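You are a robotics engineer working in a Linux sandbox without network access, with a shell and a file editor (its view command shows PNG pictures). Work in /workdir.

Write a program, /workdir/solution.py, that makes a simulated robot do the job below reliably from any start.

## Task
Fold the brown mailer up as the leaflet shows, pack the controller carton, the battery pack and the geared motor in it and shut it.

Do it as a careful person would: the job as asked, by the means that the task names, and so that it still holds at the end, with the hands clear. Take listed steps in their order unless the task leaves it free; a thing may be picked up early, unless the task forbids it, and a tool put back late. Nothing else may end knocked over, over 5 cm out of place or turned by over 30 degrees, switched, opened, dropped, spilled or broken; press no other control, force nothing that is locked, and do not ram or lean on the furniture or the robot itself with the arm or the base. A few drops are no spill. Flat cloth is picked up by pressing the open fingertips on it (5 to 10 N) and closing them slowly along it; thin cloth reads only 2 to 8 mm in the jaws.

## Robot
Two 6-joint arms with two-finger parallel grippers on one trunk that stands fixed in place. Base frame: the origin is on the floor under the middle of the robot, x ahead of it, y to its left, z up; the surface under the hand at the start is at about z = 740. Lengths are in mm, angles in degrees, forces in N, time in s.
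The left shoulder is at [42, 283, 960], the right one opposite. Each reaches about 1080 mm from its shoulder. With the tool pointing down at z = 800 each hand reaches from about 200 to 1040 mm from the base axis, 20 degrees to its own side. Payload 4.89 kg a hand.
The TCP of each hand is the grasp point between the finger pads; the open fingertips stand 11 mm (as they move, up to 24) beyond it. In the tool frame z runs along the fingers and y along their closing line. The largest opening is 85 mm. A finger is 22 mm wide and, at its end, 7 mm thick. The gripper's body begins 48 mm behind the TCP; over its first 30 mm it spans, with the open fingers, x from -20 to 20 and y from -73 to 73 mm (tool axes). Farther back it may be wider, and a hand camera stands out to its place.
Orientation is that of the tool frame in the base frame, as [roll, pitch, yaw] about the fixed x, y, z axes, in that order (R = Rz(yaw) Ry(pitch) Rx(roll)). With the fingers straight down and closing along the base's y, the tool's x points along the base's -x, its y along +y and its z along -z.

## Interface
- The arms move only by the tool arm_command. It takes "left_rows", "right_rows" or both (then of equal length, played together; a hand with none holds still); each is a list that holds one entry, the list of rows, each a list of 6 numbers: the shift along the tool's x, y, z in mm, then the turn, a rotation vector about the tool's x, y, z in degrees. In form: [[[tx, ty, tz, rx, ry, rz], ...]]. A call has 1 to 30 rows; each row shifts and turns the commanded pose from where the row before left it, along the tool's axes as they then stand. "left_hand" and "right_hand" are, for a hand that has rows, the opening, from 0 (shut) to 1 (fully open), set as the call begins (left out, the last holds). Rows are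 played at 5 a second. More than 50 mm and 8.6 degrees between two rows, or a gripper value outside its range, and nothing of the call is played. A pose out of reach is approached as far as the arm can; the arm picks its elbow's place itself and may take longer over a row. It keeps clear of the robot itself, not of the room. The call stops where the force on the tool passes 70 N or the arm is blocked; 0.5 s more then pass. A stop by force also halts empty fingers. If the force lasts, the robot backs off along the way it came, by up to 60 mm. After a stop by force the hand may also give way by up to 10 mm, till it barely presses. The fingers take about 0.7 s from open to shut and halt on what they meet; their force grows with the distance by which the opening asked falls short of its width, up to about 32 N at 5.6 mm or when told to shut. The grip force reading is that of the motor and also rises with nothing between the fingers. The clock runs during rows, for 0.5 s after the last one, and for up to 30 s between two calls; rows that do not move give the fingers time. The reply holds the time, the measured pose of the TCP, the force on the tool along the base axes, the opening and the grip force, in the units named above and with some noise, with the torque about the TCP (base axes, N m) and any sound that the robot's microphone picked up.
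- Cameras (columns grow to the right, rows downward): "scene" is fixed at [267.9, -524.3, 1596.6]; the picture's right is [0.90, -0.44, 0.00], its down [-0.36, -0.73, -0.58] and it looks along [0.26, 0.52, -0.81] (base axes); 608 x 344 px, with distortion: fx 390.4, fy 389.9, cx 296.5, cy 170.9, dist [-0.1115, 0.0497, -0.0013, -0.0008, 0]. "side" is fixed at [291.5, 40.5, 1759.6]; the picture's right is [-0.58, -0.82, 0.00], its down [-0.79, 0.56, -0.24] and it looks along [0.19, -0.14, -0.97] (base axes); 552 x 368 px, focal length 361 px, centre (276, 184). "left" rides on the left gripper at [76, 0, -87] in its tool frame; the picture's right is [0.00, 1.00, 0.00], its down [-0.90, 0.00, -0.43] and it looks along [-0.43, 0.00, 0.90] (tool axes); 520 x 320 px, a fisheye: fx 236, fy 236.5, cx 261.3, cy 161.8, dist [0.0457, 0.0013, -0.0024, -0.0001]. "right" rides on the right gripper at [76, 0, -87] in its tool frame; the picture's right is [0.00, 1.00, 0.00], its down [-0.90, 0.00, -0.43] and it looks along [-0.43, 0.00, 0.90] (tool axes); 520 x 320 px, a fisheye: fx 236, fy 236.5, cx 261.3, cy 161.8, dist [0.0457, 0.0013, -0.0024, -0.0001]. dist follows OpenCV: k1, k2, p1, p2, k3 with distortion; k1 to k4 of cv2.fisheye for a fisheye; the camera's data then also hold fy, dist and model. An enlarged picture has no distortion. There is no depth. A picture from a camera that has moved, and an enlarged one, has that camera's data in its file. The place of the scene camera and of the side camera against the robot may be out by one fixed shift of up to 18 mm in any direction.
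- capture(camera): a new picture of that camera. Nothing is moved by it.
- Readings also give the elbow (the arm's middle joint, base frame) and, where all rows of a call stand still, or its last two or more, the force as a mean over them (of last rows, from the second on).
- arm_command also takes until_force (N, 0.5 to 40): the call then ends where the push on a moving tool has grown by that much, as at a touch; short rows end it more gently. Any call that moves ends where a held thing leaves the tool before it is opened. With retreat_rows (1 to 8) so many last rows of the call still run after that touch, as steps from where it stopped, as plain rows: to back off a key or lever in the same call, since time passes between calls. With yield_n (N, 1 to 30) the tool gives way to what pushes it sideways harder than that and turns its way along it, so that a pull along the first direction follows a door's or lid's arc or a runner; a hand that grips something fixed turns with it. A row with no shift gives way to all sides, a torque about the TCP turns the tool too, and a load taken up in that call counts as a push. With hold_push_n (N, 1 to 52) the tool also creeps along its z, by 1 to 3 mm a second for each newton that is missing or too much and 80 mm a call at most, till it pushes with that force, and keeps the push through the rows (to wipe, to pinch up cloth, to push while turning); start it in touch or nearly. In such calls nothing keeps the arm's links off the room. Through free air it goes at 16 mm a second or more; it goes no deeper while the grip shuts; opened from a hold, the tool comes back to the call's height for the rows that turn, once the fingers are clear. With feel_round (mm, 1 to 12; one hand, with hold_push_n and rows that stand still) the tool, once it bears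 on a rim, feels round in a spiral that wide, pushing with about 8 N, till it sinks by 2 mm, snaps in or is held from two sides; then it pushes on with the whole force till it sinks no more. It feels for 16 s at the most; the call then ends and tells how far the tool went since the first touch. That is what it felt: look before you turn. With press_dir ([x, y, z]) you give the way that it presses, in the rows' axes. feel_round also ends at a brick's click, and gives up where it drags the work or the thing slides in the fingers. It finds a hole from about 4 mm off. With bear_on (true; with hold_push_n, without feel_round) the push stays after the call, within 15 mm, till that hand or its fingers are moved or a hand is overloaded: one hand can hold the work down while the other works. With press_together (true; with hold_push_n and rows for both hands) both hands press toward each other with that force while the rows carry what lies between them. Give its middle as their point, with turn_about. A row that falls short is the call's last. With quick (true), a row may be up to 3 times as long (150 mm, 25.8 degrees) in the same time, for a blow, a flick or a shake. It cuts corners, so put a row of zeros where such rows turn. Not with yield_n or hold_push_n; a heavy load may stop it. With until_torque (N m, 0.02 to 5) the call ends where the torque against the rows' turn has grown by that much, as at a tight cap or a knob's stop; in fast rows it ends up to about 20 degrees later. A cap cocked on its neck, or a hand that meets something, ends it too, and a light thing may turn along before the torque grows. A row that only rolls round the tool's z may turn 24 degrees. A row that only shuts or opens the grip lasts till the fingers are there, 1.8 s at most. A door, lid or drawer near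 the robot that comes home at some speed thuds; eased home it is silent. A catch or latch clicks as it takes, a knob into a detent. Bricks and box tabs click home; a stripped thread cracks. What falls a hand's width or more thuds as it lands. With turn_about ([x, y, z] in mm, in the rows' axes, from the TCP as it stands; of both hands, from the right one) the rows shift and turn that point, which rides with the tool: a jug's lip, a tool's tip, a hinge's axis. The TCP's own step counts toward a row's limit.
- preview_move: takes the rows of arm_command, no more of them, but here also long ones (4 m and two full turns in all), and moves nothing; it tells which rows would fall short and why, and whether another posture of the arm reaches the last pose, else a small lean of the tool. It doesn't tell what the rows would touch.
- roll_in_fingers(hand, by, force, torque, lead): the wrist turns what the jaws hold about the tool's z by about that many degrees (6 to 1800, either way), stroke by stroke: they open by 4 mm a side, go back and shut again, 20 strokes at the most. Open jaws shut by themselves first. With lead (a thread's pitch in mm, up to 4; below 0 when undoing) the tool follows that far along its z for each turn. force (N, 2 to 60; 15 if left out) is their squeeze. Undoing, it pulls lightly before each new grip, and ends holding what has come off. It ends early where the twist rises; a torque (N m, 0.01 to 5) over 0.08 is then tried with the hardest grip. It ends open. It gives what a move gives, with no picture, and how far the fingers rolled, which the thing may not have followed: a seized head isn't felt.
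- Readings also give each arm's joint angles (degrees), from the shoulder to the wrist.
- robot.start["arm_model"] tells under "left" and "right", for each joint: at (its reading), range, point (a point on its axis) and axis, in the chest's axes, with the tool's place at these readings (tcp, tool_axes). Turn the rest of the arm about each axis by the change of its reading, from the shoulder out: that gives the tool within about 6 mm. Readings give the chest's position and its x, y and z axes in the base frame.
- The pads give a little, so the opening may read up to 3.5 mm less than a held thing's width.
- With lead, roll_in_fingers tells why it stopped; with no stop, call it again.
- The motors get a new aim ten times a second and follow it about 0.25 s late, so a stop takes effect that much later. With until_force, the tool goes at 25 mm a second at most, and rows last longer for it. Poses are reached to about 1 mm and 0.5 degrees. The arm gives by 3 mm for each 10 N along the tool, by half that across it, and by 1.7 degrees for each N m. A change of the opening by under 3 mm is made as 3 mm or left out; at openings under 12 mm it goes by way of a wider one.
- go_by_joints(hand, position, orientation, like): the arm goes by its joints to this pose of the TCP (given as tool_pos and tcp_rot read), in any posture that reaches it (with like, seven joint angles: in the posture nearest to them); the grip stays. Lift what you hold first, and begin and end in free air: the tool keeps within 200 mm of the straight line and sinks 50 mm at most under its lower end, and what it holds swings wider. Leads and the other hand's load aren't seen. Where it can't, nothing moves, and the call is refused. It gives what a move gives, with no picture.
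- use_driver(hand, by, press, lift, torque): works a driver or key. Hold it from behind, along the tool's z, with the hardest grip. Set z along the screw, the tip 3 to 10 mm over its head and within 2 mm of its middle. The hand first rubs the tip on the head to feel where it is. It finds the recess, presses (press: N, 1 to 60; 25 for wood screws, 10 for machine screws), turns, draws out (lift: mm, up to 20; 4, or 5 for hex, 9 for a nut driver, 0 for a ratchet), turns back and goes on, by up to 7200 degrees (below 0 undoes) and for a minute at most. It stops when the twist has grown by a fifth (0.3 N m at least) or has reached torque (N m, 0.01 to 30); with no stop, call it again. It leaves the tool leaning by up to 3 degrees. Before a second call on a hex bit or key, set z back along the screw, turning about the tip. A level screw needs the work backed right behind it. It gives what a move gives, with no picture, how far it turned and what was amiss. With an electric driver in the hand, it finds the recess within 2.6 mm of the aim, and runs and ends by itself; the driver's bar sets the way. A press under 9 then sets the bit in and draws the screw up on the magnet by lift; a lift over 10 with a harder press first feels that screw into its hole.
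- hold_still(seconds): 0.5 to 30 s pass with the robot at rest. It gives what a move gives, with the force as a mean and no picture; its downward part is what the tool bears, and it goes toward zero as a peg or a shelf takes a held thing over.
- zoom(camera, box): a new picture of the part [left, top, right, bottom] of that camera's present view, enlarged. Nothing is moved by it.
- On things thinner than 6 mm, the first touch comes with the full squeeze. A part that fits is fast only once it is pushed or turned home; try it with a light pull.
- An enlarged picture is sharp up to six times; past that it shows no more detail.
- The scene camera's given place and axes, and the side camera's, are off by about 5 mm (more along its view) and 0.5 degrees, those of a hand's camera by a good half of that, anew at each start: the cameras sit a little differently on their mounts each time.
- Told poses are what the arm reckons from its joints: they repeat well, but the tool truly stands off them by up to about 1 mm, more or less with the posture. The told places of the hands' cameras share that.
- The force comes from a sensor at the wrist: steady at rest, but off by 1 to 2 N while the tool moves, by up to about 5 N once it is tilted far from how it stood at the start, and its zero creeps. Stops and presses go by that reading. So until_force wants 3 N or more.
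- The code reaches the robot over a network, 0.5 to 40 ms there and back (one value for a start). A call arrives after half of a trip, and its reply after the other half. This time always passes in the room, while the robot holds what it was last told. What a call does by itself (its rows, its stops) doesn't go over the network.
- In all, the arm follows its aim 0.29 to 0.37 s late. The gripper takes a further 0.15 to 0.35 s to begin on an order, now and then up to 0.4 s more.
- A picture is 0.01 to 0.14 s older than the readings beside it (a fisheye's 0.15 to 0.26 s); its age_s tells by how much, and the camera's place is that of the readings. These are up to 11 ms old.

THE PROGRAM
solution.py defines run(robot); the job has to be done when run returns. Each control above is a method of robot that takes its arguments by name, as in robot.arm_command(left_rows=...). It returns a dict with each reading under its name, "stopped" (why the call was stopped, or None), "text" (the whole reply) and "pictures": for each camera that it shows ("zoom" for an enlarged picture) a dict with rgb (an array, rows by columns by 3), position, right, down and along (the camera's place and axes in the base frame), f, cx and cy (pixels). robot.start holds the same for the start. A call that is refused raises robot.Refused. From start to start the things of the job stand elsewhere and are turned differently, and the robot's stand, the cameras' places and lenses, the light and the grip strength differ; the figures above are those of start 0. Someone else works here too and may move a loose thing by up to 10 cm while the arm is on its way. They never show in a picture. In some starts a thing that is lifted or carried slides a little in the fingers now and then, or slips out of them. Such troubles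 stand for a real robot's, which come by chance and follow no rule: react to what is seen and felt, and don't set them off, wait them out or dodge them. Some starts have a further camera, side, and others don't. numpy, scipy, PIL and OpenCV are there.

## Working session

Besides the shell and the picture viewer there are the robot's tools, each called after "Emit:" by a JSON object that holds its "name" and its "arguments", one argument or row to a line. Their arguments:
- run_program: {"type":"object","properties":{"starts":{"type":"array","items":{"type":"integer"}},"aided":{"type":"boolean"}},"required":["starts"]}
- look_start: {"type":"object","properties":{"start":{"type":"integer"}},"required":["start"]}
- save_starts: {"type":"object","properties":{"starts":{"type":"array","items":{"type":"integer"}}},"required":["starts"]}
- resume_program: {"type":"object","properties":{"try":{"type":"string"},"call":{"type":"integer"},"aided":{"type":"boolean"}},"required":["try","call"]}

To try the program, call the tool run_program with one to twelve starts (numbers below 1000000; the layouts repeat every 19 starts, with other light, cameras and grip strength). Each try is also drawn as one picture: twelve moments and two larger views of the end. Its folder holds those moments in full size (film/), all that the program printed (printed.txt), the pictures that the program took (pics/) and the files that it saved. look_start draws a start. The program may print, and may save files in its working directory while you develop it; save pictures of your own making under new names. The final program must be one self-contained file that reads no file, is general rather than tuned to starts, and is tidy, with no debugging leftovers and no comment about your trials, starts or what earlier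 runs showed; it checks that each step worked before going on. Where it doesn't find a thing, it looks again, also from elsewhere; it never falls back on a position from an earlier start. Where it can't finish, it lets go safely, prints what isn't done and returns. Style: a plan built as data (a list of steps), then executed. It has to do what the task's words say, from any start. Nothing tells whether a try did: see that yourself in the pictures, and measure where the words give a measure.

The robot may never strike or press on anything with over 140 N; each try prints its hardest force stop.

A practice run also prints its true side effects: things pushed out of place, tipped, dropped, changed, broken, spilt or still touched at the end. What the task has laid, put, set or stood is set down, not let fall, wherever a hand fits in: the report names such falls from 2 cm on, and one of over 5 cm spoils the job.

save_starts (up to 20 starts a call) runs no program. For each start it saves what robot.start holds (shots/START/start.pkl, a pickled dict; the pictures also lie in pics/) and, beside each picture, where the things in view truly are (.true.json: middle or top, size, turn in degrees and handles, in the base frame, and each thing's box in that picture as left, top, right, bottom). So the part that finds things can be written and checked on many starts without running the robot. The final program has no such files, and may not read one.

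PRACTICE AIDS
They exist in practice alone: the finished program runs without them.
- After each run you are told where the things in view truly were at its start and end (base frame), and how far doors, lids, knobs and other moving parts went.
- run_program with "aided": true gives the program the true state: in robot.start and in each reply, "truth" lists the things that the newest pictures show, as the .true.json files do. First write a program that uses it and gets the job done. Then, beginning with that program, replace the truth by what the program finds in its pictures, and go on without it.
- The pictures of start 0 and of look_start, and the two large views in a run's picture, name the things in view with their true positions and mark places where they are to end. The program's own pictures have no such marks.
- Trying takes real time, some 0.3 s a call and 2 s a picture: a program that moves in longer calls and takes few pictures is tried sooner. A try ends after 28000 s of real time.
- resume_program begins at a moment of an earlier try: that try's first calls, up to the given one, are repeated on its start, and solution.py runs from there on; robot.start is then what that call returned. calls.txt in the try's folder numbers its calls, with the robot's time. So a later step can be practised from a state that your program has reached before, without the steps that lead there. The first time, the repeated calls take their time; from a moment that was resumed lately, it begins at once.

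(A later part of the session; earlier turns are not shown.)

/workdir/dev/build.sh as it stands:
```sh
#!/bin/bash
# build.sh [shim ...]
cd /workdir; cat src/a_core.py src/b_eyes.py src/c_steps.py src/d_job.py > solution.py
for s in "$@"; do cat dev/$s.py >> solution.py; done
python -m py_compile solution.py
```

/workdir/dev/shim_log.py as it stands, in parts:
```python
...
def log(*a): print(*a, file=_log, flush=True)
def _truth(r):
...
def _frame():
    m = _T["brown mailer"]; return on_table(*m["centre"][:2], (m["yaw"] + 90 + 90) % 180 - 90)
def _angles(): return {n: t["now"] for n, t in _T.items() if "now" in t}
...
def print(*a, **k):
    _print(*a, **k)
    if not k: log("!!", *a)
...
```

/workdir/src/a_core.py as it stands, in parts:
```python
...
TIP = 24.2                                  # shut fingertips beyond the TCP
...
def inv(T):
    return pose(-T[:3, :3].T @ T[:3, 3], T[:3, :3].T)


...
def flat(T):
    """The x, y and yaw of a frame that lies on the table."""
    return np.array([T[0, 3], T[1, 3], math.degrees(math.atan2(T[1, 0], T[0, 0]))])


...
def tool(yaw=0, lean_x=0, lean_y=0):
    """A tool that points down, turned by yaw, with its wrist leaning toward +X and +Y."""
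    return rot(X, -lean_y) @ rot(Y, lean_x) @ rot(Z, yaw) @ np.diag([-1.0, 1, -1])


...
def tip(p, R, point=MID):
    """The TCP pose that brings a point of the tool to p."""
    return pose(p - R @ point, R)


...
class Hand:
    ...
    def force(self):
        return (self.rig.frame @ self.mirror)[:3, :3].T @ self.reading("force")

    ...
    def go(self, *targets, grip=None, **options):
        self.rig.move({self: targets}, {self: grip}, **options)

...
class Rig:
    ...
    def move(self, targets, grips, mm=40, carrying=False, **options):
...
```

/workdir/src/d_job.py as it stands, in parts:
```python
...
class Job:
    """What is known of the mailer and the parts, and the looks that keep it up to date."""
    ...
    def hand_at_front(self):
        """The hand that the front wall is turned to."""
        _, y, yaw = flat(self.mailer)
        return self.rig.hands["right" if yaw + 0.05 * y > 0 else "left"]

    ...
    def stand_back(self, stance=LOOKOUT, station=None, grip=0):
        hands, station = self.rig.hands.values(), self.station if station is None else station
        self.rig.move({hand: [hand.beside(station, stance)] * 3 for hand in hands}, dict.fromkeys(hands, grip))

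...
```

Emit:
{"name": "run_program", "arguments": {
  "starts": [39,37,48,30,32,33,34,36],
  "aided": true
}}

```text
start 39: the program ran to its end; ended at 685 s after 411 calls; force stops 0; side effects: none; picture: runs/067_start39/film.png
truly, at the start (base frame, mm): brown mailer middle [333.0, 34.0, 741.0], turned -70.0 degrees; controller carton middle [425.0, -404.0, 749.0], turned 143.0 degrees; brown mailer inside top [337.0, 35.0, 743.0], turned -70.0 degrees; battery pack middle [593.0, 305.0, 749.0], turned -45.0 degrees; geared motor middle [298.0, 370.0, 749.0], turned -154.0 degrees; brown mailer left lid wing middle [468.0, 196.0, 741.0], turned to 0.0 degrees (shut 90.0, open 0.0); brown mailer tuck flap middle [585.0, 126.0, 741.0], turned to -0.0 degrees (shut 90.0, open 0.0); brown mailer right back ear middle [458.0, -44.0, 741.0], turned to 0.0 degrees (shut 90.0, open 0.0); brown mailer right lid wing middle [541.0, -3.0, 741.0], turned to 0.0 degrees (shut 90.0, open 0.0); brown mailer right inner wall middle [401.0, -151.0, 741.0], turned to 0.0 degrees (shut 90.0, open 0.0); brown mailer right wall top middle [389.0, -118.0, 741.0], turned to 0.0 degrees (shut 90.0, open 0.0); leaflet middle [780.0, 31.0, 873.0], turned -92.0 degrees; brown mailer lid middle [504.0, 96.0, 741.0], turned to -0.0 degrees (shut 90.0, open 0.0); brown mailer right outer wall middle [377.0, -84.0, 741.0], turned to -0.0 degrees (shut 90.0, open 0.0); brown mailer left back ear middle [378.0, 174.0, 741.0], turned to 0.0 degrees (shut 90.0, open 0.0); brown mailer back wall middle [419.0, 66.0, 741.0], turned to -0.0 degrees (shut 90.0, open 0.0)
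truly, at the end (base frame, mm): brown mailer middle [451.0, 20.0, 741.0], turned -92.0 degrees; controller carton middle [453.0, -27.0, 752.0], turned 177.0 degrees; brown mailer inside top [455.0, 20.0, 743.0], turned -92.0 degrees; battery pack middle [460.0, 74.0, 752.0], turned -1.0 degrees; geared motor middle [456.0, 27.0, 752.0], turned 178.0 degrees; brown mailer left wall top middle [454.0, 111.0, 806.0], turned to 92.7 degrees (shut 90.0, open 0.0); brown mailer right wall top middle [449.0, -70.0, 806.0], turned to 93.0 degrees (shut 90.0, open 0.0); brown mailer left lid wing middle [455.0, 103.0, 780.0], turned to 89.1 degrees (shut 90.0, open 0.0); brown mailer right lid wing middle [450.0, -62.0, 780.0], turned to 89.1 degrees (shut 90.0, open 0.0); brown mailer left outer wall middle [454.0, 114.0, 774.0], turned to 89.6 degrees (shut 90.0, open 0.0); brown mailer right outer wall middle [449.0, -73.0, 774.0], turned to 89.6 degrees (shut 90.0, open 0.0); brown mailer left inner wall middle [454.0, 107.0, 774.0], turned to 86.7 degrees (shut 90.0, open 0.0); brown mailer right inner wall middle [449.0, -66.0, 774.0], turned to 86.3 degrees (shut 90.0, open 0.0); brown mailer left front ear middle [421.0, 112.0, 773.0], turned to 89.5 degrees (shut 90.0, open 0.0); brown mailer right back ear middle [481.0, -71.0, 772.0], turned to 89.5 degrees (shut 90.0, open 0.0); brown mailer right front ear middle [416.0, -69.0, 773.0], turned to 89.5 degrees (shut 90.0, open 0.0)
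truly, parts that move: brown mailer left lid wing turns from 90 (shut) to 0 (open) degrees: 0 at the start, -0.1 to 153.3 on the way, 89.1 at the end; brown mailer tuck flap turns from 90 (shut) to 0 (open) degrees: -0 at the start, -31.6 to 111 on the way, 88.5 at the end; brown mailer right back ear turns from 90 (shut) to 0 (open) degrees: 0 at the start, -3.2 to 149.2 on the way, 89.5 at the end; brown mailer right lid wing turns from 90 (shut) to 0 (open) degrees: 0 at the start, 0 to 154.2 on the way, 89.1 at the end; brown mailer right inner wall turns from 90 (shut) to 0 (open) degrees: 0 at the start, 0 to 107.1 on the way, 86.3 at the end; brown mailer right wall top turns from 90 (shut) to 0 (open) degrees: 0 at the start, 0 to 99.1 on the way, 93 at the end; brown mailer lid turns from 90 (shut) to 0 (open) degrees: -0 at the start, -54.7 to 91.1 on the way, 91.1 at the end; brown mailer right outer wall turns from 90 (shut) to 0 (open) degrees: -0 at the start, -0.2 to 90.4 on the way, 89.6 at the end
The mailer is packed and shut.

start 37: the program ran to its end; ended at 665 s after 402 calls; force stops 0; side effects: none; picture: runs/067_start37/film.png
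truly, at the start (base frame, mm): brown mailer middle [385.0, 22.0, 741.0], turned -96.0 degrees; controller carton middle [288.0, -405.0, 749.0], turned -59.0 degrees; brown mailer inside top [389.0, 21.0, 743.0], turned -96.0 degrees; battery pack middle [252.0, 204.0, 749.0], turned 89.0 degrees; geared motor middle [421.0, 338.0, 749.0], turned -106.0 degrees; brown mailer right lid wing middle [554.0, -104.0, 741.0], turned to 0.0 degrees (shut 90.0, open 0.0); brown mailer right back ear middle [462.0, -104.0, 741.0], turned to 0.0 degrees (shut 90.0, open 0.0); brown mailer left lid wing middle [578.0, 107.0, 741.0], turned to 0.0 degrees (shut 90.0, open 0.0); brown mailer left inner wall middle [407.0, 217.0, 741.0], turned to 0.0 degrees (shut 90.0, open 0.0); brown mailer left back ear middle [488.0, 127.0, 741.0], turned to 0.0 degrees (shut 90.0, open 0.0); brown mailer right inner wall middle [363.0, -174.0, 741.0], turned to 0.0 degrees (shut 90.0, open 0.0); brown mailer right wall top middle [367.0, -139.0, 741.0], turned to 0.0 degrees (shut 90.0, open 0.0); brown mailer left wall top middle [403.0, 182.0, 741.0], turned to 0.0 degrees (shut 90.0, open 0.0); brown mailer right outer wall middle [371.0, -104.0, 741.0], turned to -0.0 degrees (shut 90.0, open 0.0); leaflet middle [787.0, -78.0, 873.0], turned -94.0 degrees; brown mailer left outer wall middle [399.0, 147.0, 741.0], turned to -0.0 degrees (shut 90.0, open 0.0)
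truly, at the end (base frame, mm): brown mailer middle [447.0, 13.0, 741.0], turned -90.0 degrees; controller carton middle [448.0, -37.0, 752.0], turned -1.0 degrees; brown mailer inside top [451.0, 13.0, 743.0], turned -90.0 degrees; battery pack middle [448.0, 66.0, 752.0], turned -178.0 degrees; geared motor middle [447.0, 20.0, 752.0], turned -179.0 degrees; brown mailer left wall top middle [446.0, 103.0, 806.0], turned to 91.4 degrees (shut 90.0, open 0.0); brown mailer right wall top middle [447.0, -77.0, 806.0], turned to 92.5 degrees (shut 90.0, open 0.0); brown mailer left lid wing middle [447.0, 95.0, 780.0], turned to 89.1 degrees (shut 90.0, open 0.0); brown mailer right lid wing middle [448.0, -70.0, 780.0], turned to 89.1 degrees (shut 90.0, open 0.0); brown mailer left outer wall middle [446.0, 106.0, 774.0], turned to 89.6 degrees (shut 90.0, open 0.0); brown mailer left inner wall middle [446.0, 99.0, 774.0], turned to 88.0 degrees (shut 90.0, open 0.0); brown mailer right outer wall middle [447.0, -81.0, 774.0], turned to 89.6 degrees (shut 90.0, open 0.0); brown mailer right inner wall middle [447.0, -74.0, 774.0], turned to 86.8 degrees (shut 90.0, open 0.0); brown mailer left front ear middle [413.0, 103.0, 773.0], turned to 89.5 degrees (shut 90.0, open 0.0); brown mailer left back ear middle [478.0, 103.0, 772.0], turned to 89.5 degrees (shut 90.0, open 0.0); brown mailer right front ear middle [414.0, -78.0, 773.0], turned to 89.5 degrees (shut 90.0, open 0.0)
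truly, parts that move: brown mailer right lid wing turns from 90 (shut) to 0 (open) degrees: 0 at the start, 0 to 153.4 on the way, 89.1 at the end; brown mailer right back ear turns from 90 (shut) to 0 (open) degrees: 0 at the start, -1.2 to 146.8 on the way, 89.5 at the end; brown mailer left lid wing turns from 90 (shut) to 0 (open) degrees: 0 at the start, 0 to 154.5 on the way, 89.1 at the end; brown mailer left inner wall turns from 90 (shut) to 0 (open) degrees: 0 at the start, 0 to 110 on the way, 88 at the end; brown mailer left back ear turns from 90 (shut) to 0 (open) degrees: 0 at the start, -2.5 to 150.1 on the way, 89.5 at the end; brown mailer right inner wall turns from 90 (shut) to 0 (open) degrees: 0 at the start, 0 to 106.7 on the way, 86.8 at the end; brown mailer right wall top turns from 90 (shut) to 0 (open) degrees: 0 at the start, -0.1 to 99.7 on the way, 92.5 at the end; brown mailer left wall top turns from 90 (shut) to 0 (open) degrees: 0 at the start, 0 to 99.2 on the way, 91.4 at the end
The mailer is packed and shut.

start 48: the program ran to its end; ended at 727 s after 427 calls; force stops 1, the hardest at 70 N; side effects: none; picture: runs/067_start48/film.png
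truly, at the start (base frame, mm): brown mailer middle [399.0, 136.0, 741.0], turned -105.0 degrees; controller carton middle [377.0, -255.0, 749.0], turned 48.0 degrees; brown mailer inside top [403.0, 135.0, 743.0], turned -105.0 degrees; battery pack middle [646.0, 402.0, 749.0], turned 61.0 degrees; geared motor middle [354.0, 442.0, 749.0], turned 58.0 degrees; brown mailer right lid wing middle [549.0, -13.0, 741.0], turned to 0.0 degrees (shut 90.0, open 0.0); brown mailer lid middle [575.0, 90.0, 741.0], turned to -0.0 degrees (shut 90.0, open 0.0); brown mailer right back ear middle [457.0, 1.0, 741.0], turned to 0.0 degrees (shut 90.0, open 0.0); brown mailer tuck flap middle [658.0, 69.0, 741.0], turned to -0.0 degrees (shut 90.0, open 0.0); brown mailer back wall middle [488.0, 113.0, 741.0], turned to -0.0 degrees (shut 90.0, open 0.0); leaflet middle [833.0, 66.0, 873.0], turned -87.0 degrees; brown mailer left lid wing middle [602.0, 193.0, 741.0], turned to 0.0 degrees (shut 90.0, open 0.0); brown mailer right outer wall middle [367.0, 14.0, 741.0], turned to -0.0 degrees (shut 90.0, open 0.0); brown mailer right wall top middle [358.0, -21.0, 741.0], turned to 0.0 degrees (shut 90.0, open 0.0); brown mailer left back ear middle [516.0, 226.0, 741.0], turned to 0.0 degrees (shut 90.0, open 0.0); brown mailer right inner wall middle [350.0, -55.0, 741.0], turned to 0.0 degrees (shut 90.0, open 0.0)
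truly, at the end (base frame, mm): brown mailer middle [449.0, 74.0, 741.0], turned -88.0 degrees; controller carton middle [452.0, 26.0, 752.0], turned 1.0 degrees; brown mailer inside top [453.0, 74.0, 743.0], turned -88.0 degrees; battery pack middle [453.0, 128.0, 752.0], turned 3.0 degrees; geared motor middle [452.0, 80.0, 752.0], turned 2.0 degrees; brown mailer right wall top middle [452.0, -16.0, 806.0], turned to 93.2 degrees (shut 90.0, open 0.0); brown mailer left wall top middle [446.0, 164.0, 806.0], turned to 91.9 degrees (shut 90.0, open 0.0); brown mailer right lid wing middle [453.0, -8.0, 780.0], turned to 89.1 degrees (shut 90.0, open 0.0); brown mailer left lid wing middle [447.0, 156.0, 780.0], turned to 89.1 degrees (shut 90.0, open 0.0); brown mailer right outer wall middle [453.0, -19.0, 774.0], turned to 89.6 degrees (shut 90.0, open 0.0); brown mailer left outer wall middle [446.0, 168.0, 774.0], turned to 89.6 degrees (shut 90.0, open 0.0); brown mailer left inner wall middle [446.0, 160.0, 774.0], turned to 87.5 degrees (shut 90.0, open 0.0); brown mailer right inner wall middle [452.0, -12.0, 774.0], turned to 86.2 degrees (shut 90.0, open 0.0); brown mailer right front ear middle [419.0, -17.0, 773.0], turned to 89.5 degrees (shut 90.0, open 0.0); brown mailer left back ear middle [478.0, 165.0, 772.0], turned to 89.5 degrees (shut 90.0, open 0.0); brown mailer left front ear middle [413.0, 163.0, 773.0], turned to 89.5 degrees (shut 90.0, open 0.0)
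truly, parts that move: brown mailer right lid wing turns from 90 (shut) to 0 (open) degrees: 0 at the start, 0 to 153.9 on the way, 89.1 at the end; brown mailer lid turns from 90 (shut) to 0 (open) degrees: -0 at the start, -51.5 to 91.1 on the way, 91.1 at the end; brown mailer right back ear turns from 90 (shut) to 0 (open) degrees: 0 at the start, -1.2 to 148.4 on the way, 89.5 at the end; brown mailer tuck flap turns from 90 (shut) to 0 (open) degrees: -0 at the start, -32.6 to 111.3 on the way, 88.5 at the end; brown mailer back wall turns from 90 (shut) to 0 (open) degrees: -0 at the start, -0.2 to 136.4 on the way, 91.2 at the end; brown mailer left lid wing turns from 90 (shut) to 0 (open) degrees: 0 at the start, 0 to 151.9 on the way, 89.1 at the end; brown mailer right outer wall turns from 90 (shut) to 0 (open) degrees: -0 at the start, -0 to 90.4 on the way, 89.6 at the end; brown mailer right wall top turns from 90 (shut) to 0 (open) degrees: 0 at the start, 0 to 99.6 on the way, 93.2 at the end
fold the front wall up: stopped in row 3 (left hand): the force on the tool passed its limit at 70 N (the readings are from after the stop); the commanded pose is now the measured one
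fold the front wall up: the front wall stands at -0 degrees
pack the battery pack: the battery pack is not in the jaws
The mailer is packed and shut.

start 30: the program ran to its end; ended at 690 s after 404 calls; force stops 0; side effects: none; picture: runs/067_start30/film.png
truly, at the start (base frame, mm): brown mailer middle [424.0, 11.0, 741.0], turned -113.0 degrees; controller carton middle [644.0, -244.0, 749.0], turned -69.0 degrees; brown mailer inside top [427.0, 9.0, 743.0], turned -113.0 degrees; battery pack middle [317.0, 243.0, 749.0], turned 3.0 degrees; geared motor middle [670.0, 229.0, 749.0], turned -97.0 degrees; brown mailer right lid wing middle [549.0, -159.0, 741.0], turned to 0.0 degrees (shut 90.0, open 0.0); brown mailer tuck flap middle [670.0, -95.0, 741.0], turned to -0.0 degrees (shut 90.0, open 0.0); brown mailer lid middle [590.0, -61.0, 741.0], turned to -0.0 degrees (shut 90.0, open 0.0); brown mailer right back ear middle [461.0, -132.0, 741.0], turned to 0.0 degrees (shut 90.0, open 0.0); brown mailer back wall middle [508.0, -25.0, 741.0], turned to -0.0 degrees (shut 90.0, open 0.0); leaflet middle [835.0, -30.0, 873.0], turned -90.0 degrees; brown mailer left lid wing middle [633.0, 36.0, 741.0], turned to 0.0 degrees (shut 90.0, open 0.0); brown mailer right outer wall middle [374.0, -105.0, 741.0], turned to -0.0 degrees (shut 90.0, open 0.0); brown mailer right wall top middle [360.0, -138.0, 741.0], turned to 0.0 degrees (shut 90.0, open 0.0); brown mailer right inner wall middle [346.0, -170.0, 741.0], turned to 0.0 degrees (shut 90.0, open 0.0); brown mailer left back ear middle [553.0, 82.0, 741.0], turned to 0.0 degrees (shut 90.0, open 0.0)
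truly, at the end (base frame, mm): brown mailer middle [453.0, 4.0, 741.0], turned -91.0 degrees; controller carton middle [456.0, -44.0, 752.0], turned -3.0 degrees; brown mailer inside top [457.0, 4.0, 743.0], turned -91.0 degrees; battery pack middle [460.0, 57.0, 752.0], turned 0.0 degrees; geared motor middle [460.0, 10.0, 752.0], turned 178.0 degrees; brown mailer left wall top middle [455.0, 94.0, 806.0], turned to 92.2 degrees (shut 90.0, open 0.0); brown mailer right wall top middle [451.0, -86.0, 806.0], turned to 93.4 degrees (shut 90.0, open 0.0); brown mailer left lid wing middle [455.0, 86.0, 780.0], turned to 89.1 degrees (shut 90.0, open 0.0); brown mailer right lid wing middle [452.0, -78.0, 780.0], turned to 89.3 degrees (shut 90.0, open 0.0); brown mailer left outer wall middle [455.0, 97.0, 774.0], turned to 89.6 degrees (shut 90.0, open 0.0); brown mailer right outer wall middle [451.0, -90.0, 774.0], turned to 89.6 degrees (shut 90.0, open 0.0); brown mailer left inner wall middle [455.0, 90.0, 774.0], turned to 87.1 degrees (shut 90.0, open 0.0); brown mailer right inner wall middle [451.0, -82.0, 774.0], turned to 86.0 degrees (shut 90.0, open 0.0); brown mailer left front ear middle [422.0, 95.0, 773.0], turned to 89.5 degrees (shut 90.0, open 0.0); brown mailer right back ear middle [483.0, -87.0, 772.0], turned to 89.5 degrees (shut 90.0, open 0.0); brown mailer right front ear middle [418.0, -85.0, 773.0], turned to 89.5 degrees (shut 90.0, open 0.0)
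truly, parts that move: brown mailer right lid wing turns from 90 (shut) to 0 (open) degrees: 0 at the start, 0 to 154.6 on the way, 89.3 at the end; brown mailer tuck flap turns from 90 (shut) to 0 (open) degrees: -0 at the start, -32.7 to 113.4 on the way, 88.4 at the end; brown mailer lid turns from 90 (shut) to 0 (open) degrees: -0 at the start, -54.4 to 91.2 on the way, 91.2 at the end; brown mailer right back ear turns from 90 (shut) to 0 (open) degrees: 0 at the start, -1.4 to 147.5 on the way, 89.5 at the end; brown mailer back wall turns from 90 (shut) to 0 (open) degrees: -0 at the start, -0.2 to 135.6 on the way, 91.1 at the end; brown mailer left lid wing turns from 90 (shut) to 0 (open) degrees: 0 at the start, -0.1 to 153.2 on the way, 89.1 at the end; brown mailer right outer wall turns from 90 (shut) to 0 (open) degrees: -0 at the start, -0 to 90.4 on the way, 89.6 at the end; brown mailer right wall top turns from 90 (shut) to 0 (open) degrees: 0 at the start, 0 to 99.7 on the way, 93.4 at the end
The mailer is packed and shut.

start 32: the program ran to its end; ended at 705 s after 427 calls; force stops 0; side effects: none; picture: runs/067_start32/film.png
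truly, at the start (base frame, mm): brown mailer middle [378.0, -56.0, 741.0], turned -69.0 degrees; controller carton middle [379.0, -414.0, 749.0], turned 74.0 degrees; brown mailer inside top [381.0, -55.0, 743.0], turned -69.0 degrees; battery pack middle [477.0, 333.0, 749.0], turned -98.0 degrees; geared motor middle [493.0, 209.0, 749.0], turned -83.0 degrees; brown mailer right lid wing middle [586.0, -90.0, 741.0], turned to 0.0 degrees (shut 90.0, open 0.0); leaflet middle [834.0, -61.0, 873.0], turned -95.0 degrees; brown mailer right back ear middle [503.0, -132.0, 741.0], turned to 0.0 degrees (shut 90.0, open 0.0); brown mailer right inner wall middle [448.0, -240.0, 741.0], turned to 0.0 degrees (shut 90.0, open 0.0); brown mailer left lid wing middle [509.0, 108.0, 741.0], turned to 0.0 degrees (shut 90.0, open 0.0); brown mailer tuck flap middle [627.0, 40.0, 741.0], turned to -0.0 degrees (shut 90.0, open 0.0); brown mailer right wall top middle [436.0, -207.0, 741.0], turned to 0.0 degrees (shut 90.0, open 0.0); brown mailer right outer wall middle [423.0, -174.0, 741.0], turned to -0.0 degrees (shut 90.0, open 0.0); brown mailer lid middle [547.0, 9.0, 741.0], turned to -0.0 degrees (shut 90.0, open 0.0); brown mailer left back ear middle [420.0, 85.0, 741.0], turned to 0.0 degrees (shut 90.0, open 0.0); brown mailer back wall middle [463.0, -23.0, 741.0], turned to -0.0 degrees (shut 90.0, open 0.0)
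truly, at the end (base frame, mm): brown mailer middle [458.0, -47.0, 741.0], turned -91.0 degrees; controller carton middle [461.0, -94.0, 752.0], turned -2.0 degrees; brown mailer inside top [462.0, -47.0, 743.0], turned -91.0 degrees; battery pack middle [468.0, 7.0, 752.0], turned 180.0 degrees; geared motor middle [460.0, -39.0, 752.0], turned -2.0 degrees; brown mailer right wall top middle [456.0, -137.0, 806.0], turned to 92.9 degrees (shut 90.0, open 0.0); brown mailer left wall top middle [460.0, 44.0, 806.0], turned to 92.3 degrees (shut 90.0, open 0.0); brown mailer right lid wing middle [457.0, -128.0, 780.0], turned to 90.5 degrees (shut 90.0, open 0.0); brown mailer left lid wing middle [460.0, 36.0, 780.0], turned to 89.1 degrees (shut 90.0, open 0.0); brown mailer right outer wall middle [455.0, -140.0, 774.0], turned to 89.6 degrees (shut 90.0, open 0.0); brown mailer left outer wall middle [460.0, 47.0, 774.0], turned to 89.6 degrees (shut 90.0, open 0.0); brown mailer right inner wall middle [456.0, -133.0, 774.0], turned to 86.4 degrees (shut 90.0, open 0.0); brown mailer left inner wall middle [460.0, 40.0, 774.0], turned to 87.0 degrees (shut 90.0, open 0.0); brown mailer right back ear middle [488.0, -137.0, 772.0], turned to 89.5 degrees (shut 90.0, open 0.0); brown mailer right front ear middle [422.0, -136.0, 773.0], turned to 89.5 degrees (shut 90.0, open 0.0); brown mailer left front ear middle [427.0, 44.0, 773.0], turned to 89.5 degrees (shut 90.0, open 0.0)
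truly, parts that move: brown mailer right lid wing turns from 90 (shut) to 0 (open) degrees: 0 at the start, -0.5 to 157.4 on the way, 90.5 at the end; brown mailer right back ear turns from 90 (shut) to 0 (open) degrees: 0 at the start, -1.3 to 148.4 on the way, 89.5 at the end; brown mailer right inner wall turns from 90 (shut) to 0 (open) degrees: 0 at the start, 0 to 108.5 on the way, 86.4 at the end; brown mailer left lid wing turns from 90 (shut) to 0 (open) degrees: 0 at the start, -0.2 to 151.6 on the way, 89.1 at the end; brown mailer tuck flap turns from 90 (shut) to 0 (open) degrees: -0 at the start, -32.9 to 115.3 on the way, 88.4 at the end; brown mailer right wall top turns from 90 (shut) to 0 (open) degrees: 0 at the start, -0.1 to 99.1 on the way, 92.9 at the end; brown mailer right outer wall turns from 90 (shut) to 0 (open) degrees: -0 at the start, -0.1 to 90.4 on the way, 89.6 at the end; brown mailer lid turns from 90 (shut) to 0 (open) degrees: -0 at the start, -53.3 to 91.2 on the way, 91.2 at the end
pack the battery pack: the battery pack is not in the jaws
The mailer is packed and shut.

start 33: the program ran to its end; ended at 734 s after 430 calls; force stops 0; side effects: none; picture: runs/067_start33/film.png
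truly, at the start (base frame, mm): brown mailer middle [481.0, 49.0, 741.0], turned -126.0 degrees; controller carton middle [640.0, -241.0, 749.0], turned -90.0 degrees; brown mailer inside top [484.0, 47.0, 743.0], turned -126.0 degrees; battery pack middle [524.0, 345.0, 749.0], turned 177.0 degrees; geared motor middle [618.0, 357.0, 749.0], turned 171.0 degrees; brown mailer left front ear middle [476.0, 196.0, 741.0], turned to -0.0 degrees (shut 90.0, open 0.0); brown mailer right lid wing middle [566.0, -143.0, 741.0], turned to 0.0 degrees (shut 90.0, open 0.0); brown mailer left inner wall middle [596.0, 209.0, 741.0], turned to 0.0 degrees (shut 90.0, open 0.0); brown mailer right back ear middle [485.0, -98.0, 741.0], turned to 0.0 degrees (shut 90.0, open 0.0); brown mailer lid middle [628.0, -57.0, 741.0], turned to -0.0 degrees (shut 90.0, open 0.0); brown mailer back wall middle [555.0, -4.0, 741.0], turned to -0.0 degrees (shut 90.0, open 0.0); brown mailer left wall top middle [576.0, 180.0, 741.0], turned to 0.0 degrees (shut 90.0, open 0.0); brown mailer left outer wall middle [555.0, 151.0, 741.0], turned to -0.0 degrees (shut 90.0, open 0.0); brown mailer tuck flap middle [697.0, -108.0, 741.0], turned to -0.0 degrees (shut 90.0, open 0.0); brown mailer right outer wall middle [407.0, -53.0, 741.0], turned to -0.0 degrees (shut 90.0, open 0.0); brown mailer right wall top middle [386.0, -82.0, 741.0], turned to 0.0 degrees (shut 90.0, open 0.0)
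truly, at the end (base frame, mm): brown mailer middle [456.0, 40.0, 741.0], turned -89.0 degrees; controller carton middle [461.0, -7.0, 752.0], turned 0.0 degrees; brown mailer inside top [460.0, 40.0, 743.0], turned -89.0 degrees; battery pack middle [463.0, 96.0, 752.0], turned -177.0 degrees; geared motor middle [461.0, 48.0, 752.0], turned -179.0 degrees; brown mailer left wall top middle [454.0, 130.0, 806.0], turned to 92.3 degrees (shut 90.0, open 0.0); brown mailer right wall top middle [457.0, -50.0, 806.0], turned to 93.4 degrees (shut 90.0, open 0.0); brown mailer left lid wing middle [455.0, 123.0, 780.0], turned to 89.1 degrees (shut 90.0, open 0.0); brown mailer right lid wing middle [458.0, -42.0, 780.0], turned to 89.1 degrees (shut 90.0, open 0.0); brown mailer left outer wall middle [454.0, 134.0, 774.0], turned to 89.6 degrees (shut 90.0, open 0.0); brown mailer right outer wall middle [457.0, -53.0, 774.0], turned to 89.6 degrees (shut 90.0, open 0.0); brown mailer left inner wall middle [454.0, 127.0, 774.0], turned to 87.1 degrees (shut 90.0, open 0.0); brown mailer right inner wall middle [457.0, -46.0, 774.0], turned to 86.0 degrees (shut 90.0, open 0.0); brown mailer left front ear middle [421.0, 130.0, 773.0], turned to 89.5 degrees (shut 90.0, open 0.0); brown mailer right front ear middle [424.0, -50.0, 773.0], turned to 89.5 degrees (shut 90.0, open 0.0); brown mailer left back ear middle [486.0, 131.0, 772.0], turned to 89.5 degrees (shut 90.0, open 0.0)
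truly, parts that move: brown mailer left front ear turns from 90 (shut) to 0 (open) degrees: -0 at the start, -0 to 149.5 on the way, 89.5 at the end; brown mailer right lid wing turns from 90 (shut) to 0 (open) degrees: 0 at the start, 0 to 151.4 on the way, 89.1 at the end; brown mailer left inner wall turns from 90 (shut) to 0 (open) degrees: 0 at the start, 0 to 111.4 on the way, 87.1 at the end; brown mailer right back ear turns from 90 (shut) to 0 (open) degrees: 0 at the start, -1 to 148.5 on the way, 90 at the end; brown mailer lid turns from 90 (shut) to 0 (open) degrees: -0 at the start, -54.6 to 91.2 on the way, 91.2 at the end; brown mailer back wall turns from 90 (shut) to 0 (open) degrees: -0 at the start, -0.2 to 135 on the way, 91.1 at the end; brown mailer left wall top turns from 90 (shut) to 0 (open) degrees: 0 at the start, 0 to 98.7 on the way, 92.3 at the end; brown mailer left outer wall turns from 90 (shut) to 0 (open) degrees: -0 at the start, -0.1 to 90.4 on the way, 89.6 at the end
clear the way: the controller carton is not in the jaws
The mailer is packed and shut.

start 34: the program ran to its end; ended at 194 s after 119 calls; force stops 5, the hardest at 70 N; side effects: none; picture: runs/067_start34/film.png
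truly, at the start (base frame, mm): brown mailer middle [401.0, -99.0, 741.0], turned -88.0 degrees; controller carton middle [532.0, -337.0, 749.0], turned 23.0 degrees; brown mailer inside top [405.0, -99.0, 743.0], turned -88.0 degrees; battery pack middle [644.0, 273.0, 749.0], turned 14.0 degrees; geared motor middle [453.0, 297.0, 749.0], turned 12.0 degrees; brown mailer right back ear middle [496.0, -212.0, 741.0], turned to 0.0 degrees (shut 90.0, open 0.0); brown mailer right lid wing middle [587.0, -198.0, 741.0], turned to 0.0 degrees (shut 90.0, open 0.0); brown mailer back wall middle [493.0, -95.0, 741.0], turned to -0.0 degrees (shut 90.0, open 0.0); brown mailer lid middle [583.0, -92.0, 741.0], turned to -0.0 degrees (shut 90.0, open 0.0); brown mailer right outer wall middle [406.0, -225.0, 741.0], turned to -0.0 degrees (shut 90.0, open 0.0); brown mailer right wall top middle [407.0, -260.0, 741.0], turned to 0.0 degrees (shut 90.0, open 0.0); brown mailer right inner wall middle [409.0, -296.0, 741.0], turned to 0.0 degrees (shut 90.0, open 0.0); brown mailer tuck flap middle [669.0, -89.0, 741.0], turned to -0.0 degrees (shut 90.0, open 0.0); brown mailer left inner wall middle [394.0, 98.0, 741.0], turned to 0.0 degrees (shut 90.0, open 0.0); brown mailer left lid wing middle [579.0, 14.0, 741.0], turned to 0.0 degrees (shut 90.0, open 0.0); brown mailer left back ear middle [487.0, 21.0, 741.0], turned to 0.0 degrees (shut 90.0, open 0.0)
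truly, at the end (base frame, mm): brown mailer middle [428.0, -96.0, 741.0], turned -89.0 degrees; controller carton middle [532.0, -337.0, 749.0], turned 23.0 degrees; brown mailer inside top [432.0, -96.0, 743.0], turned -89.0 degrees; battery pack middle [644.0, 273.0, 749.0], turned 14.0 degrees; geared motor middle [453.0, 297.0, 749.0], turned 12.0 degrees; brown mailer left wall top middle [427.0, 66.0, 742.0], turned to -0.1 degrees (shut 90.0, open 0.0); brown mailer left inner wall middle [426.0, 101.0, 742.0], turned to -0.1 degrees (shut 90.0, open 0.0); brown mailer left outer wall middle [427.0, 30.0, 742.0], turned to 0.2 degrees (shut 90.0, open 0.0); brown mailer right wall top middle [430.0, -258.0, 742.0], turned to -0.1 degrees (shut 90.0, open 0.0); brown mailer right inner wall middle [431.0, -293.0, 742.0], turned to -0.1 degrees (shut 90.0, open 0.0); brown mailer right outer wall middle [430.0, -222.0, 742.0], turned to 0.3 degrees (shut 90.0, open 0.0); brown mailer left back ear middle [517.0, 21.0, 742.0], turned to 0.0 degrees (shut 90.0, open 0.0); brown mailer left front ear middle [337.0, 19.0, 742.0], turned to 0.2 degrees (shut 90.0, open 0.0); brown mailer right front ear middle [340.0, -213.0, 742.0], turned to 0.0 degrees (shut 90.0, open 0.0); brown mailer right back ear middle [520.0, -211.0, 742.0], turned to 0.5 degrees (shut 90.0, open 0.0); brown mailer left lid wing middle [609.0, 12.0, 742.0], turned to 0.2 degrees (shut 90.0, open 0.0)
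truly, parts that move: brown mailer right back ear turns from 90 (shut) to 0 (open) degrees: 0 at the start, 0 to 0.5 on the way, 0.5 at the end; brown mailer right lid wing turns from 90 (shut) to 0 (open) degrees: 0 at the start, 0 to 0 on the way, 0 at the end; brown mailer back wall turns from 90 (shut) to 0 (open) degrees: -0 at the start, -0 to 0.1 on the way, 0 at the end; brown mailer lid turns from 90 (shut) to 0 (open) degrees: -0 at the start, -0.2 to -0 on the way, -0.1 at the end; brown mailer right outer wall turns from 90 (shut) to 0 (open) degrees: -0 at the start, -0 to 0.5 on the way, 0.3 at the end; brown mailer right wall top turns from 90 (shut) to 0 (open) degrees: 0 at the start, -0.1 to 0 on the way, -0.1 at the end; brown mailer right inner wall turns from 90 (shut) to 0 (open) degrees: 0 at the start, -0.1 to 0 on the way, -0.1 at the end; brown mailer tuck flap turns from 90 (shut) to 0 (open) degrees: -0 at the start, -0 to -0 on the way, -0 at the end
fold the front wall up: stopped in row 2 (right hand): the force on the tool passed its limit at 70 N (the readings are from after the stop); the commanded pose is now the measured one
fold the front wall up: the front wall stands at -0 degrees
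fold the front wall up: stopped in row 3 (right hand): the force on the tool passed its limit at 70 N (the readings are from after the stop); the commanded pose is now the measured one
fold the front wall up: the front wall stands at 0 degrees
fold the front wall up: stopped in row 3 (right hand): the force on the tool passed its limit at 70 N (the readings are from after the stop); the commanded pose is now the measured one
fold the front wall up: the front wall stands at -0 degrees
fold the front wall up: stopped in row 3 (right hand): the force on the tool passed its limit at 70 N (the readings are from after the stop); the commanded pose is now the measured one
fold the front wall up: the front wall stands at 0 degrees
fold the front wall up: stopped in row 3 (right hand): the force on the tool passed its limit at 70 N (the readings are from after the stop); the commanded pose is now the measured one
fold the front wall up: the front wall stands at 1 degrees
Stopped: 5 attempts have failed. Not done: fold the front wall up, clear the way, draw the mailer back, fold the back wall up, slide the mailer between the hands, fold the right ears in, fold the left ears in, crease the left side, lock the left side wall, press the left tabs home, lock the right side wall, press the right tabs home, pack the controller carton, pack the battery pack, pack the geared motor, check the contents, fold the left wing in, fold the right wing in, fold the tuck flap, shut the lid.

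start 36: the program ran to its end; ended at 702 s after 416 calls; force stops 0; side effects: none; picture: runs/067_start36/film.png
truly, at the start (base frame, mm): brown mailer middle [360.0, 31.0, 741.0], turned -108.0 degrees; controller carton middle [416.0, -311.0, 749.0], turned 142.0 degrees; brown mailer inside top [363.0, 30.0, 743.0], turned -108.0 degrees; battery pack middle [534.0, 185.0, 749.0], turned 161.0 degrees; geared motor middle [345.0, 326.0, 749.0], turned 52.0 degrees; leaflet middle [783.0, -32.0, 873.0], turned -92.0 degrees; brown mailer right lid wing middle [501.0, -125.0, 741.0], turned to 0.0 degrees (shut 90.0, open 0.0); brown mailer tuck flap middle [615.0, -50.0, 741.0], turned to -0.0 degrees (shut 90.0, open 0.0); brown mailer lid middle [533.0, -24.0, 741.0], turned to -0.0 degrees (shut 90.0, open 0.0); brown mailer right back ear middle [410.0, -107.0, 741.0], turned to 0.0 degrees (shut 90.0, open 0.0); brown mailer left lid wing middle [565.0, 77.0, 741.0], turned to 0.0 degrees (shut 90.0, open 0.0); brown mailer back wall middle [447.0, 4.0, 741.0], turned to -0.0 degrees (shut 90.0, open 0.0); brown mailer left inner wall middle [419.0, 219.0, 741.0], turned to 0.0 degrees (shut 90.0, open 0.0); brown mailer left back ear middle [481.0, 115.0, 741.0], turned to 0.0 degrees (shut 90.0, open 0.0); brown mailer left wall top middle [409.0, 186.0, 741.0], turned to 0.0 degrees (shut 90.0, open 0.0); brown mailer right wall top middle [311.0, -123.0, 741.0], turned to 0.0 degrees (shut 90.0, open 0.0)
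truly, at the end (base frame, mm): brown mailer middle [448.0, 21.0, 741.0], turned -94.0 degrees; controller carton middle [448.0, -27.0, 752.0], turned 174.0 degrees; brown mailer inside top [452.0, 21.0, 743.0], turned -94.0 degrees; battery pack middle [456.0, 75.0, 752.0], turned 177.0 degrees; geared motor middle [452.0, 28.0, 752.0], turned -4.0 degrees; brown mailer left wall top middle [455.0, 111.0, 806.0], turned to 92.2 degrees (shut 90.0, open 0.0); brown mailer right wall top middle [442.0, -69.0, 806.0], turned to 93.0 degrees (shut 90.0, open 0.0); brown mailer left lid wing middle [455.0, 103.0, 780.0], turned to 89.4 degrees (shut 90.0, open 0.0); brown mailer right lid wing middle [443.0, -61.0, 780.0], turned to 89.1 degrees (shut 90.0, open 0.0); brown mailer left outer wall middle [455.0, 115.0, 774.0], turned to 89.6 degrees (shut 90.0, open 0.0); brown mailer right outer wall middle [442.0, -72.0, 774.0], turned to 89.6 degrees (shut 90.0, open 0.0); brown mailer left inner wall middle [455.0, 107.0, 774.0], turned to 87.2 degrees (shut 90.0, open 0.0); brown mailer right inner wall middle [442.0, -65.0, 774.0], turned to 86.3 degrees (shut 90.0, open 0.0); brown mailer left front ear middle [422.0, 114.0, 773.0], turned to 89.5 degrees (shut 90.0, open 0.0); brown mailer right back ear middle [474.0, -71.0, 772.0], turned to 89.5 degrees (shut 90.0, open 0.0); brown mailer right front ear middle [409.0, -66.0, 773.0], turned to 89.5 degrees (shut 90.0, open 0.0)
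truly, parts that move: brown mailer right lid wing turns from 90 (shut) to 0 (open) degrees: 0 at the start, 0 to 152.3 on the way, 89.1 at the end; brown mailer tuck flap turns from 90 (shut) to 0 (open) degrees: -0 at the start, -32.8 to 113.4 on the way, 88.4 at the end; brown mailer lid turns from 90 (shut) to 0 (open) degrees: -0 at the start, -54.8 to 91.2 on the way, 91.2 at the end; brown mailer right back ear turns from 90 (shut) to 0 (open) degrees: 0 at the start, -0.4 to 149.1 on the way, 89.5 at the end; brown mailer left lid wing turns from 90 (shut) to 0 (open) degrees: 0 at the start, -0.4 to 155.7 on the way, 89.4 at the end; brown mailer back wall turns from 90 (shut) to 0 (open) degrees: -0 at the start, -0.1 to 134.4 on the way, 91.1 at the end; brown mailer left inner wall turns from 90 (shut) to 0 (open) degrees: 0 at the start, 0 to 109.3 on the way, 87.2 at the end; brown mailer left back ear turns from 90 (shut) to 0 (open) degrees: 0 at the start, -0.5 to 148.5 on the way, 89.5 at the end
clear the way: the battery pack is not in the jaws
The mailer is packed and shut.
```

```bash
cd /workdir; dev/rep.sh 067
```

```text
## 067_start30 t 689 [1.2, 0.6, 0.4] 4 -43 -1/6 55 1/7 11 1 oo.C.67 o.C.67  [9] err [('liw', '-11'), ('lwt', '11')]; [11] err [('riw', '-11'), ('rwt', '10')]; [20] !! The mailer is packed and shut.
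## 067_start32 t 704 [2.1, 1.5, 0.7] 4 -52 -2/10 55 1/2 3 1 ..C.67 ..C.67  [9] err [('liw', '-11'), ('lwt', '10')]; [11] err [('riw', '-10'), ('rwt', '10')]; [14] the battery pack is not in the jaws; [20] !! The mailer is packed and shut.
## 067_start33 t 732 [0.9, 0.9, 0.7] 5 -54 -2/10 57 -0/6 3 -0 ..C.67 .C.67  [2] the controller carton is not in the jaws; [9] err [('liw', '-11'), ('lwt', '11')]; [11] err [('riw', '-12'), ('rwt', '11')]; [20] !! The mailer is packed and shut.
## 067_start34 t 194 [1.5, 0.5, 0.5]   [1] stopped in row 2 (right hand): the force on the tool passed its limit ; [1] the front wall stands at -0 degrees; [1] stopped in row 3 (right hand): the force on the tool passed its limit ; [1] the front wall stands at 0 degrees; [1] stopped in row 3 (right hand): the force on the tool passed its limit ; [1] the front wall stands at -0 degrees; [1] stopped in row 3 (right hand): the force on the tool passed its limit ; [1] the front wall stands at 0 degrees; [1] stopped in row 3 (right hand): the force on the tool passed its limit ; [1] the front wall stands at 1 degrees; [1] 5 attempts have failed. Not done: fold the front wall up, clear the wa
## 067_start36 t 701 [1.4, 1.1, 0.8] 3 -54 -2/3 56 3/2 12 3 .C.67 .C.68  [2] the battery pack is not in the jaws; [9] err [('liw', '-12'), ('lwt', '12')]; [11] err [('riw', '-11'), ('rwt', '11')]; [20] !! The mailer is packed and shut.
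## 067_start37 t 664 [1.8, 2.8, 0.7] 2 -47 -1/2 53 -1/1 11 -1 .C.67 ..C.68  [9] err [('liw', '-12'), ('lwt', '12')]; [11] err [('riw', '-11'), ('rwt', '11')]; [20] !! The mailer is packed and shut.
## 067_start39 t 684 [0.9, 0.7, 0.7] 2 -55 -2/8 58 2/5 10 2 .C.67 .C.67  [9] err [('liw', '-11'), ('lwt', '11')]; [11] err [('riw', '-12'), ('rwt', '12')]; [20] !! The mailer is packed and shut.
## 067_start48 t 726 [0.9, 1.3, 0.8] 1 -54 -1/6 55 -1/3 1 -1 ..C.67 .C.67  [1] stopped in row 3 (left hand): the force on the tool passed its limit a; [1] the front wall stands at -0 degrees; [9] err [('liw', '-10'), ('lwt', '10')]; [11] err [('riw', '-12'), ('rwt', '12')]; [14] the battery pack is not in the jaws; [20] !! The mailer is packed and shut.
```

```bash
cd /workdir && awk '/^== fold the front/,0' runs/067_start34/log.txt | grep -v "let_go\|stand_back" | head -26 | cut -c1-150; sed -n 13,26p runs/067_start34/calls.txt | tr '\n' ';'
```

```text
== fold the front wall up
16 fold_front_wall:519 R(35,21,67) w0.0 | 
17 fold_front_wall:520 R(35,21,15) w0.0 | 
19 fold_front_wall:521 R(35,21,9) e3,-0,7 F1,-0,19 w0.0 | 
22 fold_front_wall:523 L(-131,41,170) w0.0 r(35,21,9) e3,-0,7 F1,-0,18 w0.0 | 
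24 lift_flap:490 L(-141,-26,70) w0.0 r(35,21,9) e3,-0,7 F1,-0,18 w0.0 | 
25 lift_flap:491 L(-141,-26,7) w0.0 r(35,21,9) e3,-0,7 F1,-0,18 w0.0 | 
26 lift_flap:492 L(-139,-26,-0) w0.0 r(35,21,9) e3,-0,7 F1,-0,19 w0.0 | 
28 lift_flap:495 L(-136,-26,0) e-3,1,1 F-10,-1,5 w0.0 r(35,21,9) e3,-0,7 F1,-0,18 w0.0 | 
29 lift_flap:495 L(-136,-26,0) e-5,1,1 F-14,-1,5 w0.0 r(35,21,9) e3,-0,7 F2,-0,18 w0.0 | 
30 lift_flap:502 L(-135,-27,1) e-36,1,-51 w0.0 |  @3,0,-0 t0 stopped in row 2 (right hand): the force on the tool passed its limit at 70 N (the readin
   seen [406.  -98.1   1.9]  ERR [ 0.9 -0.2 -0.1] 
!! fold the front wall up: stopped in row 2 (right hand): the force on the tool passed its limit at 70 N (the readings are from after the stop); the c
!! fold the front wall up: the front wall stands at -0 degrees
51 fold_front_wall:519 R(35,20,66) w0.0 | 
53 fold_front_wall:520 R(35,19,14) e0,-2,-1 F-3,1,-1 w0.0 | 
54 fold_front_wall:521 R(36,20,9) e3,-1,7 F-1,-0,21 w0.0 | 
58 fold_front_wall:523 L(-131,41,170) w0.0 r(36,20,9) e3,-1,7 F-0,-0,21 w0.0 | 
59 lift_flap:490 L(-141,-27,70) w0.0 r(36,20,9) e3,-1,7 F-1,-1,21 w0.0 | 
60 lift_flap:491 L(-142,-27,7) w0.0 r(36,20,9) e3,-1,7 F-0,-0,21 w0.0 | 
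62 lift_flap:492 L(-140,-26,0) w0.0 r(36,20,9) e3,-1,7 F-0,-0,21 w0.0 | 
63 lift_flap:495 L(-136,-27,0) e-4,1,1 F-8,1,5 w0.0 r(36,20,9) e3,-1,7 F-0,-0,21 w0.0 | 
64 lift_flap:495 L(-136,-27,0) e-6,0,1 F-15,2,6 w0.0 r(36,20,9) e3,-1,7 F1,-0,20 w0.0 | 
65 lift_flap:502 L(-130,-26,19) e-31,1,-31 w0.0 |  @5,-0,0 t0 stopped in row 3 (right hand): the force on the tool passed its limit at 70 N (the readi
   seen [412.3 -97.5   1.5]  ERR [1.3 0.5 0.5] 
!! fold the front wall up: stopped in row 3 (right hand): the force on the tool passed its limit at 70 N (the readings are from after the stop); the c
13 13.7 s arm_command;14 16.0 s arm_command;15 17.4 s arm_command;16 19.1 s arm_command;17 22.2 s arm_command;18 23.8 s arm_command;19 25.1 s arm_command;20 26.2 s arm_command;21 27.8 s arm_command;22 28.7 s arm_command;23 29.5 s arm_command;24 30.5 s arm_command;25 31.8 s arm_command;26 35.5 s arm_command;
```

```bash
cd /workdir && cat > dev/x.py <<'E'

def run(robot):
    job = Job(robot); rig = job.rig; _truth(robot.start); rig.frame = _frame(); job.state[:3] = flat(rig.frame); job.stand_back()
    hand = job.hand_at_front(); holder = hand.other
    edge = (-11, 0, TIP)
    def at(r, z): return tip((-59 - r, -28, z), tool(-4, 2), edge)
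    V = dict(P=(-5, -3, 1.5), Q=(-15, -3, 9), R=(-15, -3, 1.5), S=(-5, -3, 9), T=(-3, -3, 1.5))
    res = {k: [] for k in V}
    for rep in range(8):
        for k, (depth, pre, mm) in V.items():
            rig.frame = _frame()
            def on_floor(z, dx=0): return tip((35 + dx, 30, z), tool(-90, 0, 35), (11, 0, TIP))
            log("==", k); before = rig.frame
            try:
                rig.move({holder: [on_floor(60), on_floor(20), on_floor(20), on_floor(20)], hand: [at(75, 60), at(72, 20)]}, {holder: 0, hand: 0})
                rig.move({holder: [*map(on_floor, np.linspace(8, depth, 6)), on_floor(depth, pre)], hand: [at(70, 6), at(68, -1)]}, {})
                idle, r = hand.force[0], 62.5
                for _ in range(5):
                    hand.go(at(r, -1), mm=2)
                    push = -(hand.force[0] - idle)
                    if push > 11: break
                    r -= min(3.5, (13 - push) / 2.5)
                hand.go(at(r - (1.3 if mm > 5 else 0.4), 7), mm=mm)
                res[k].append("%.0f/%.0f/%.0f:%.0f" % (push, -hand.force[0] + idle, flat(inv(before) @ _frame())[0], _angles().get("front wall", -9)))
            except Trouble as t: res[k].append("STOP")
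            hand.go(at(72, 7), at(72, 25), at(55, 25), at(55, 0), at(55, 20), mm=15); holder.go(on_floor(20))
            if flat(_frame())[0] > 420:
                holder.go(on_floor(-3), mm=5); holder.go(on_floor(-3, -30), mm=3); holder.go(on_floor(20, -30))
    for k in V: print(k, *res[k])
E
dev/build.sh shim_log x
```

```text
(no output)
```

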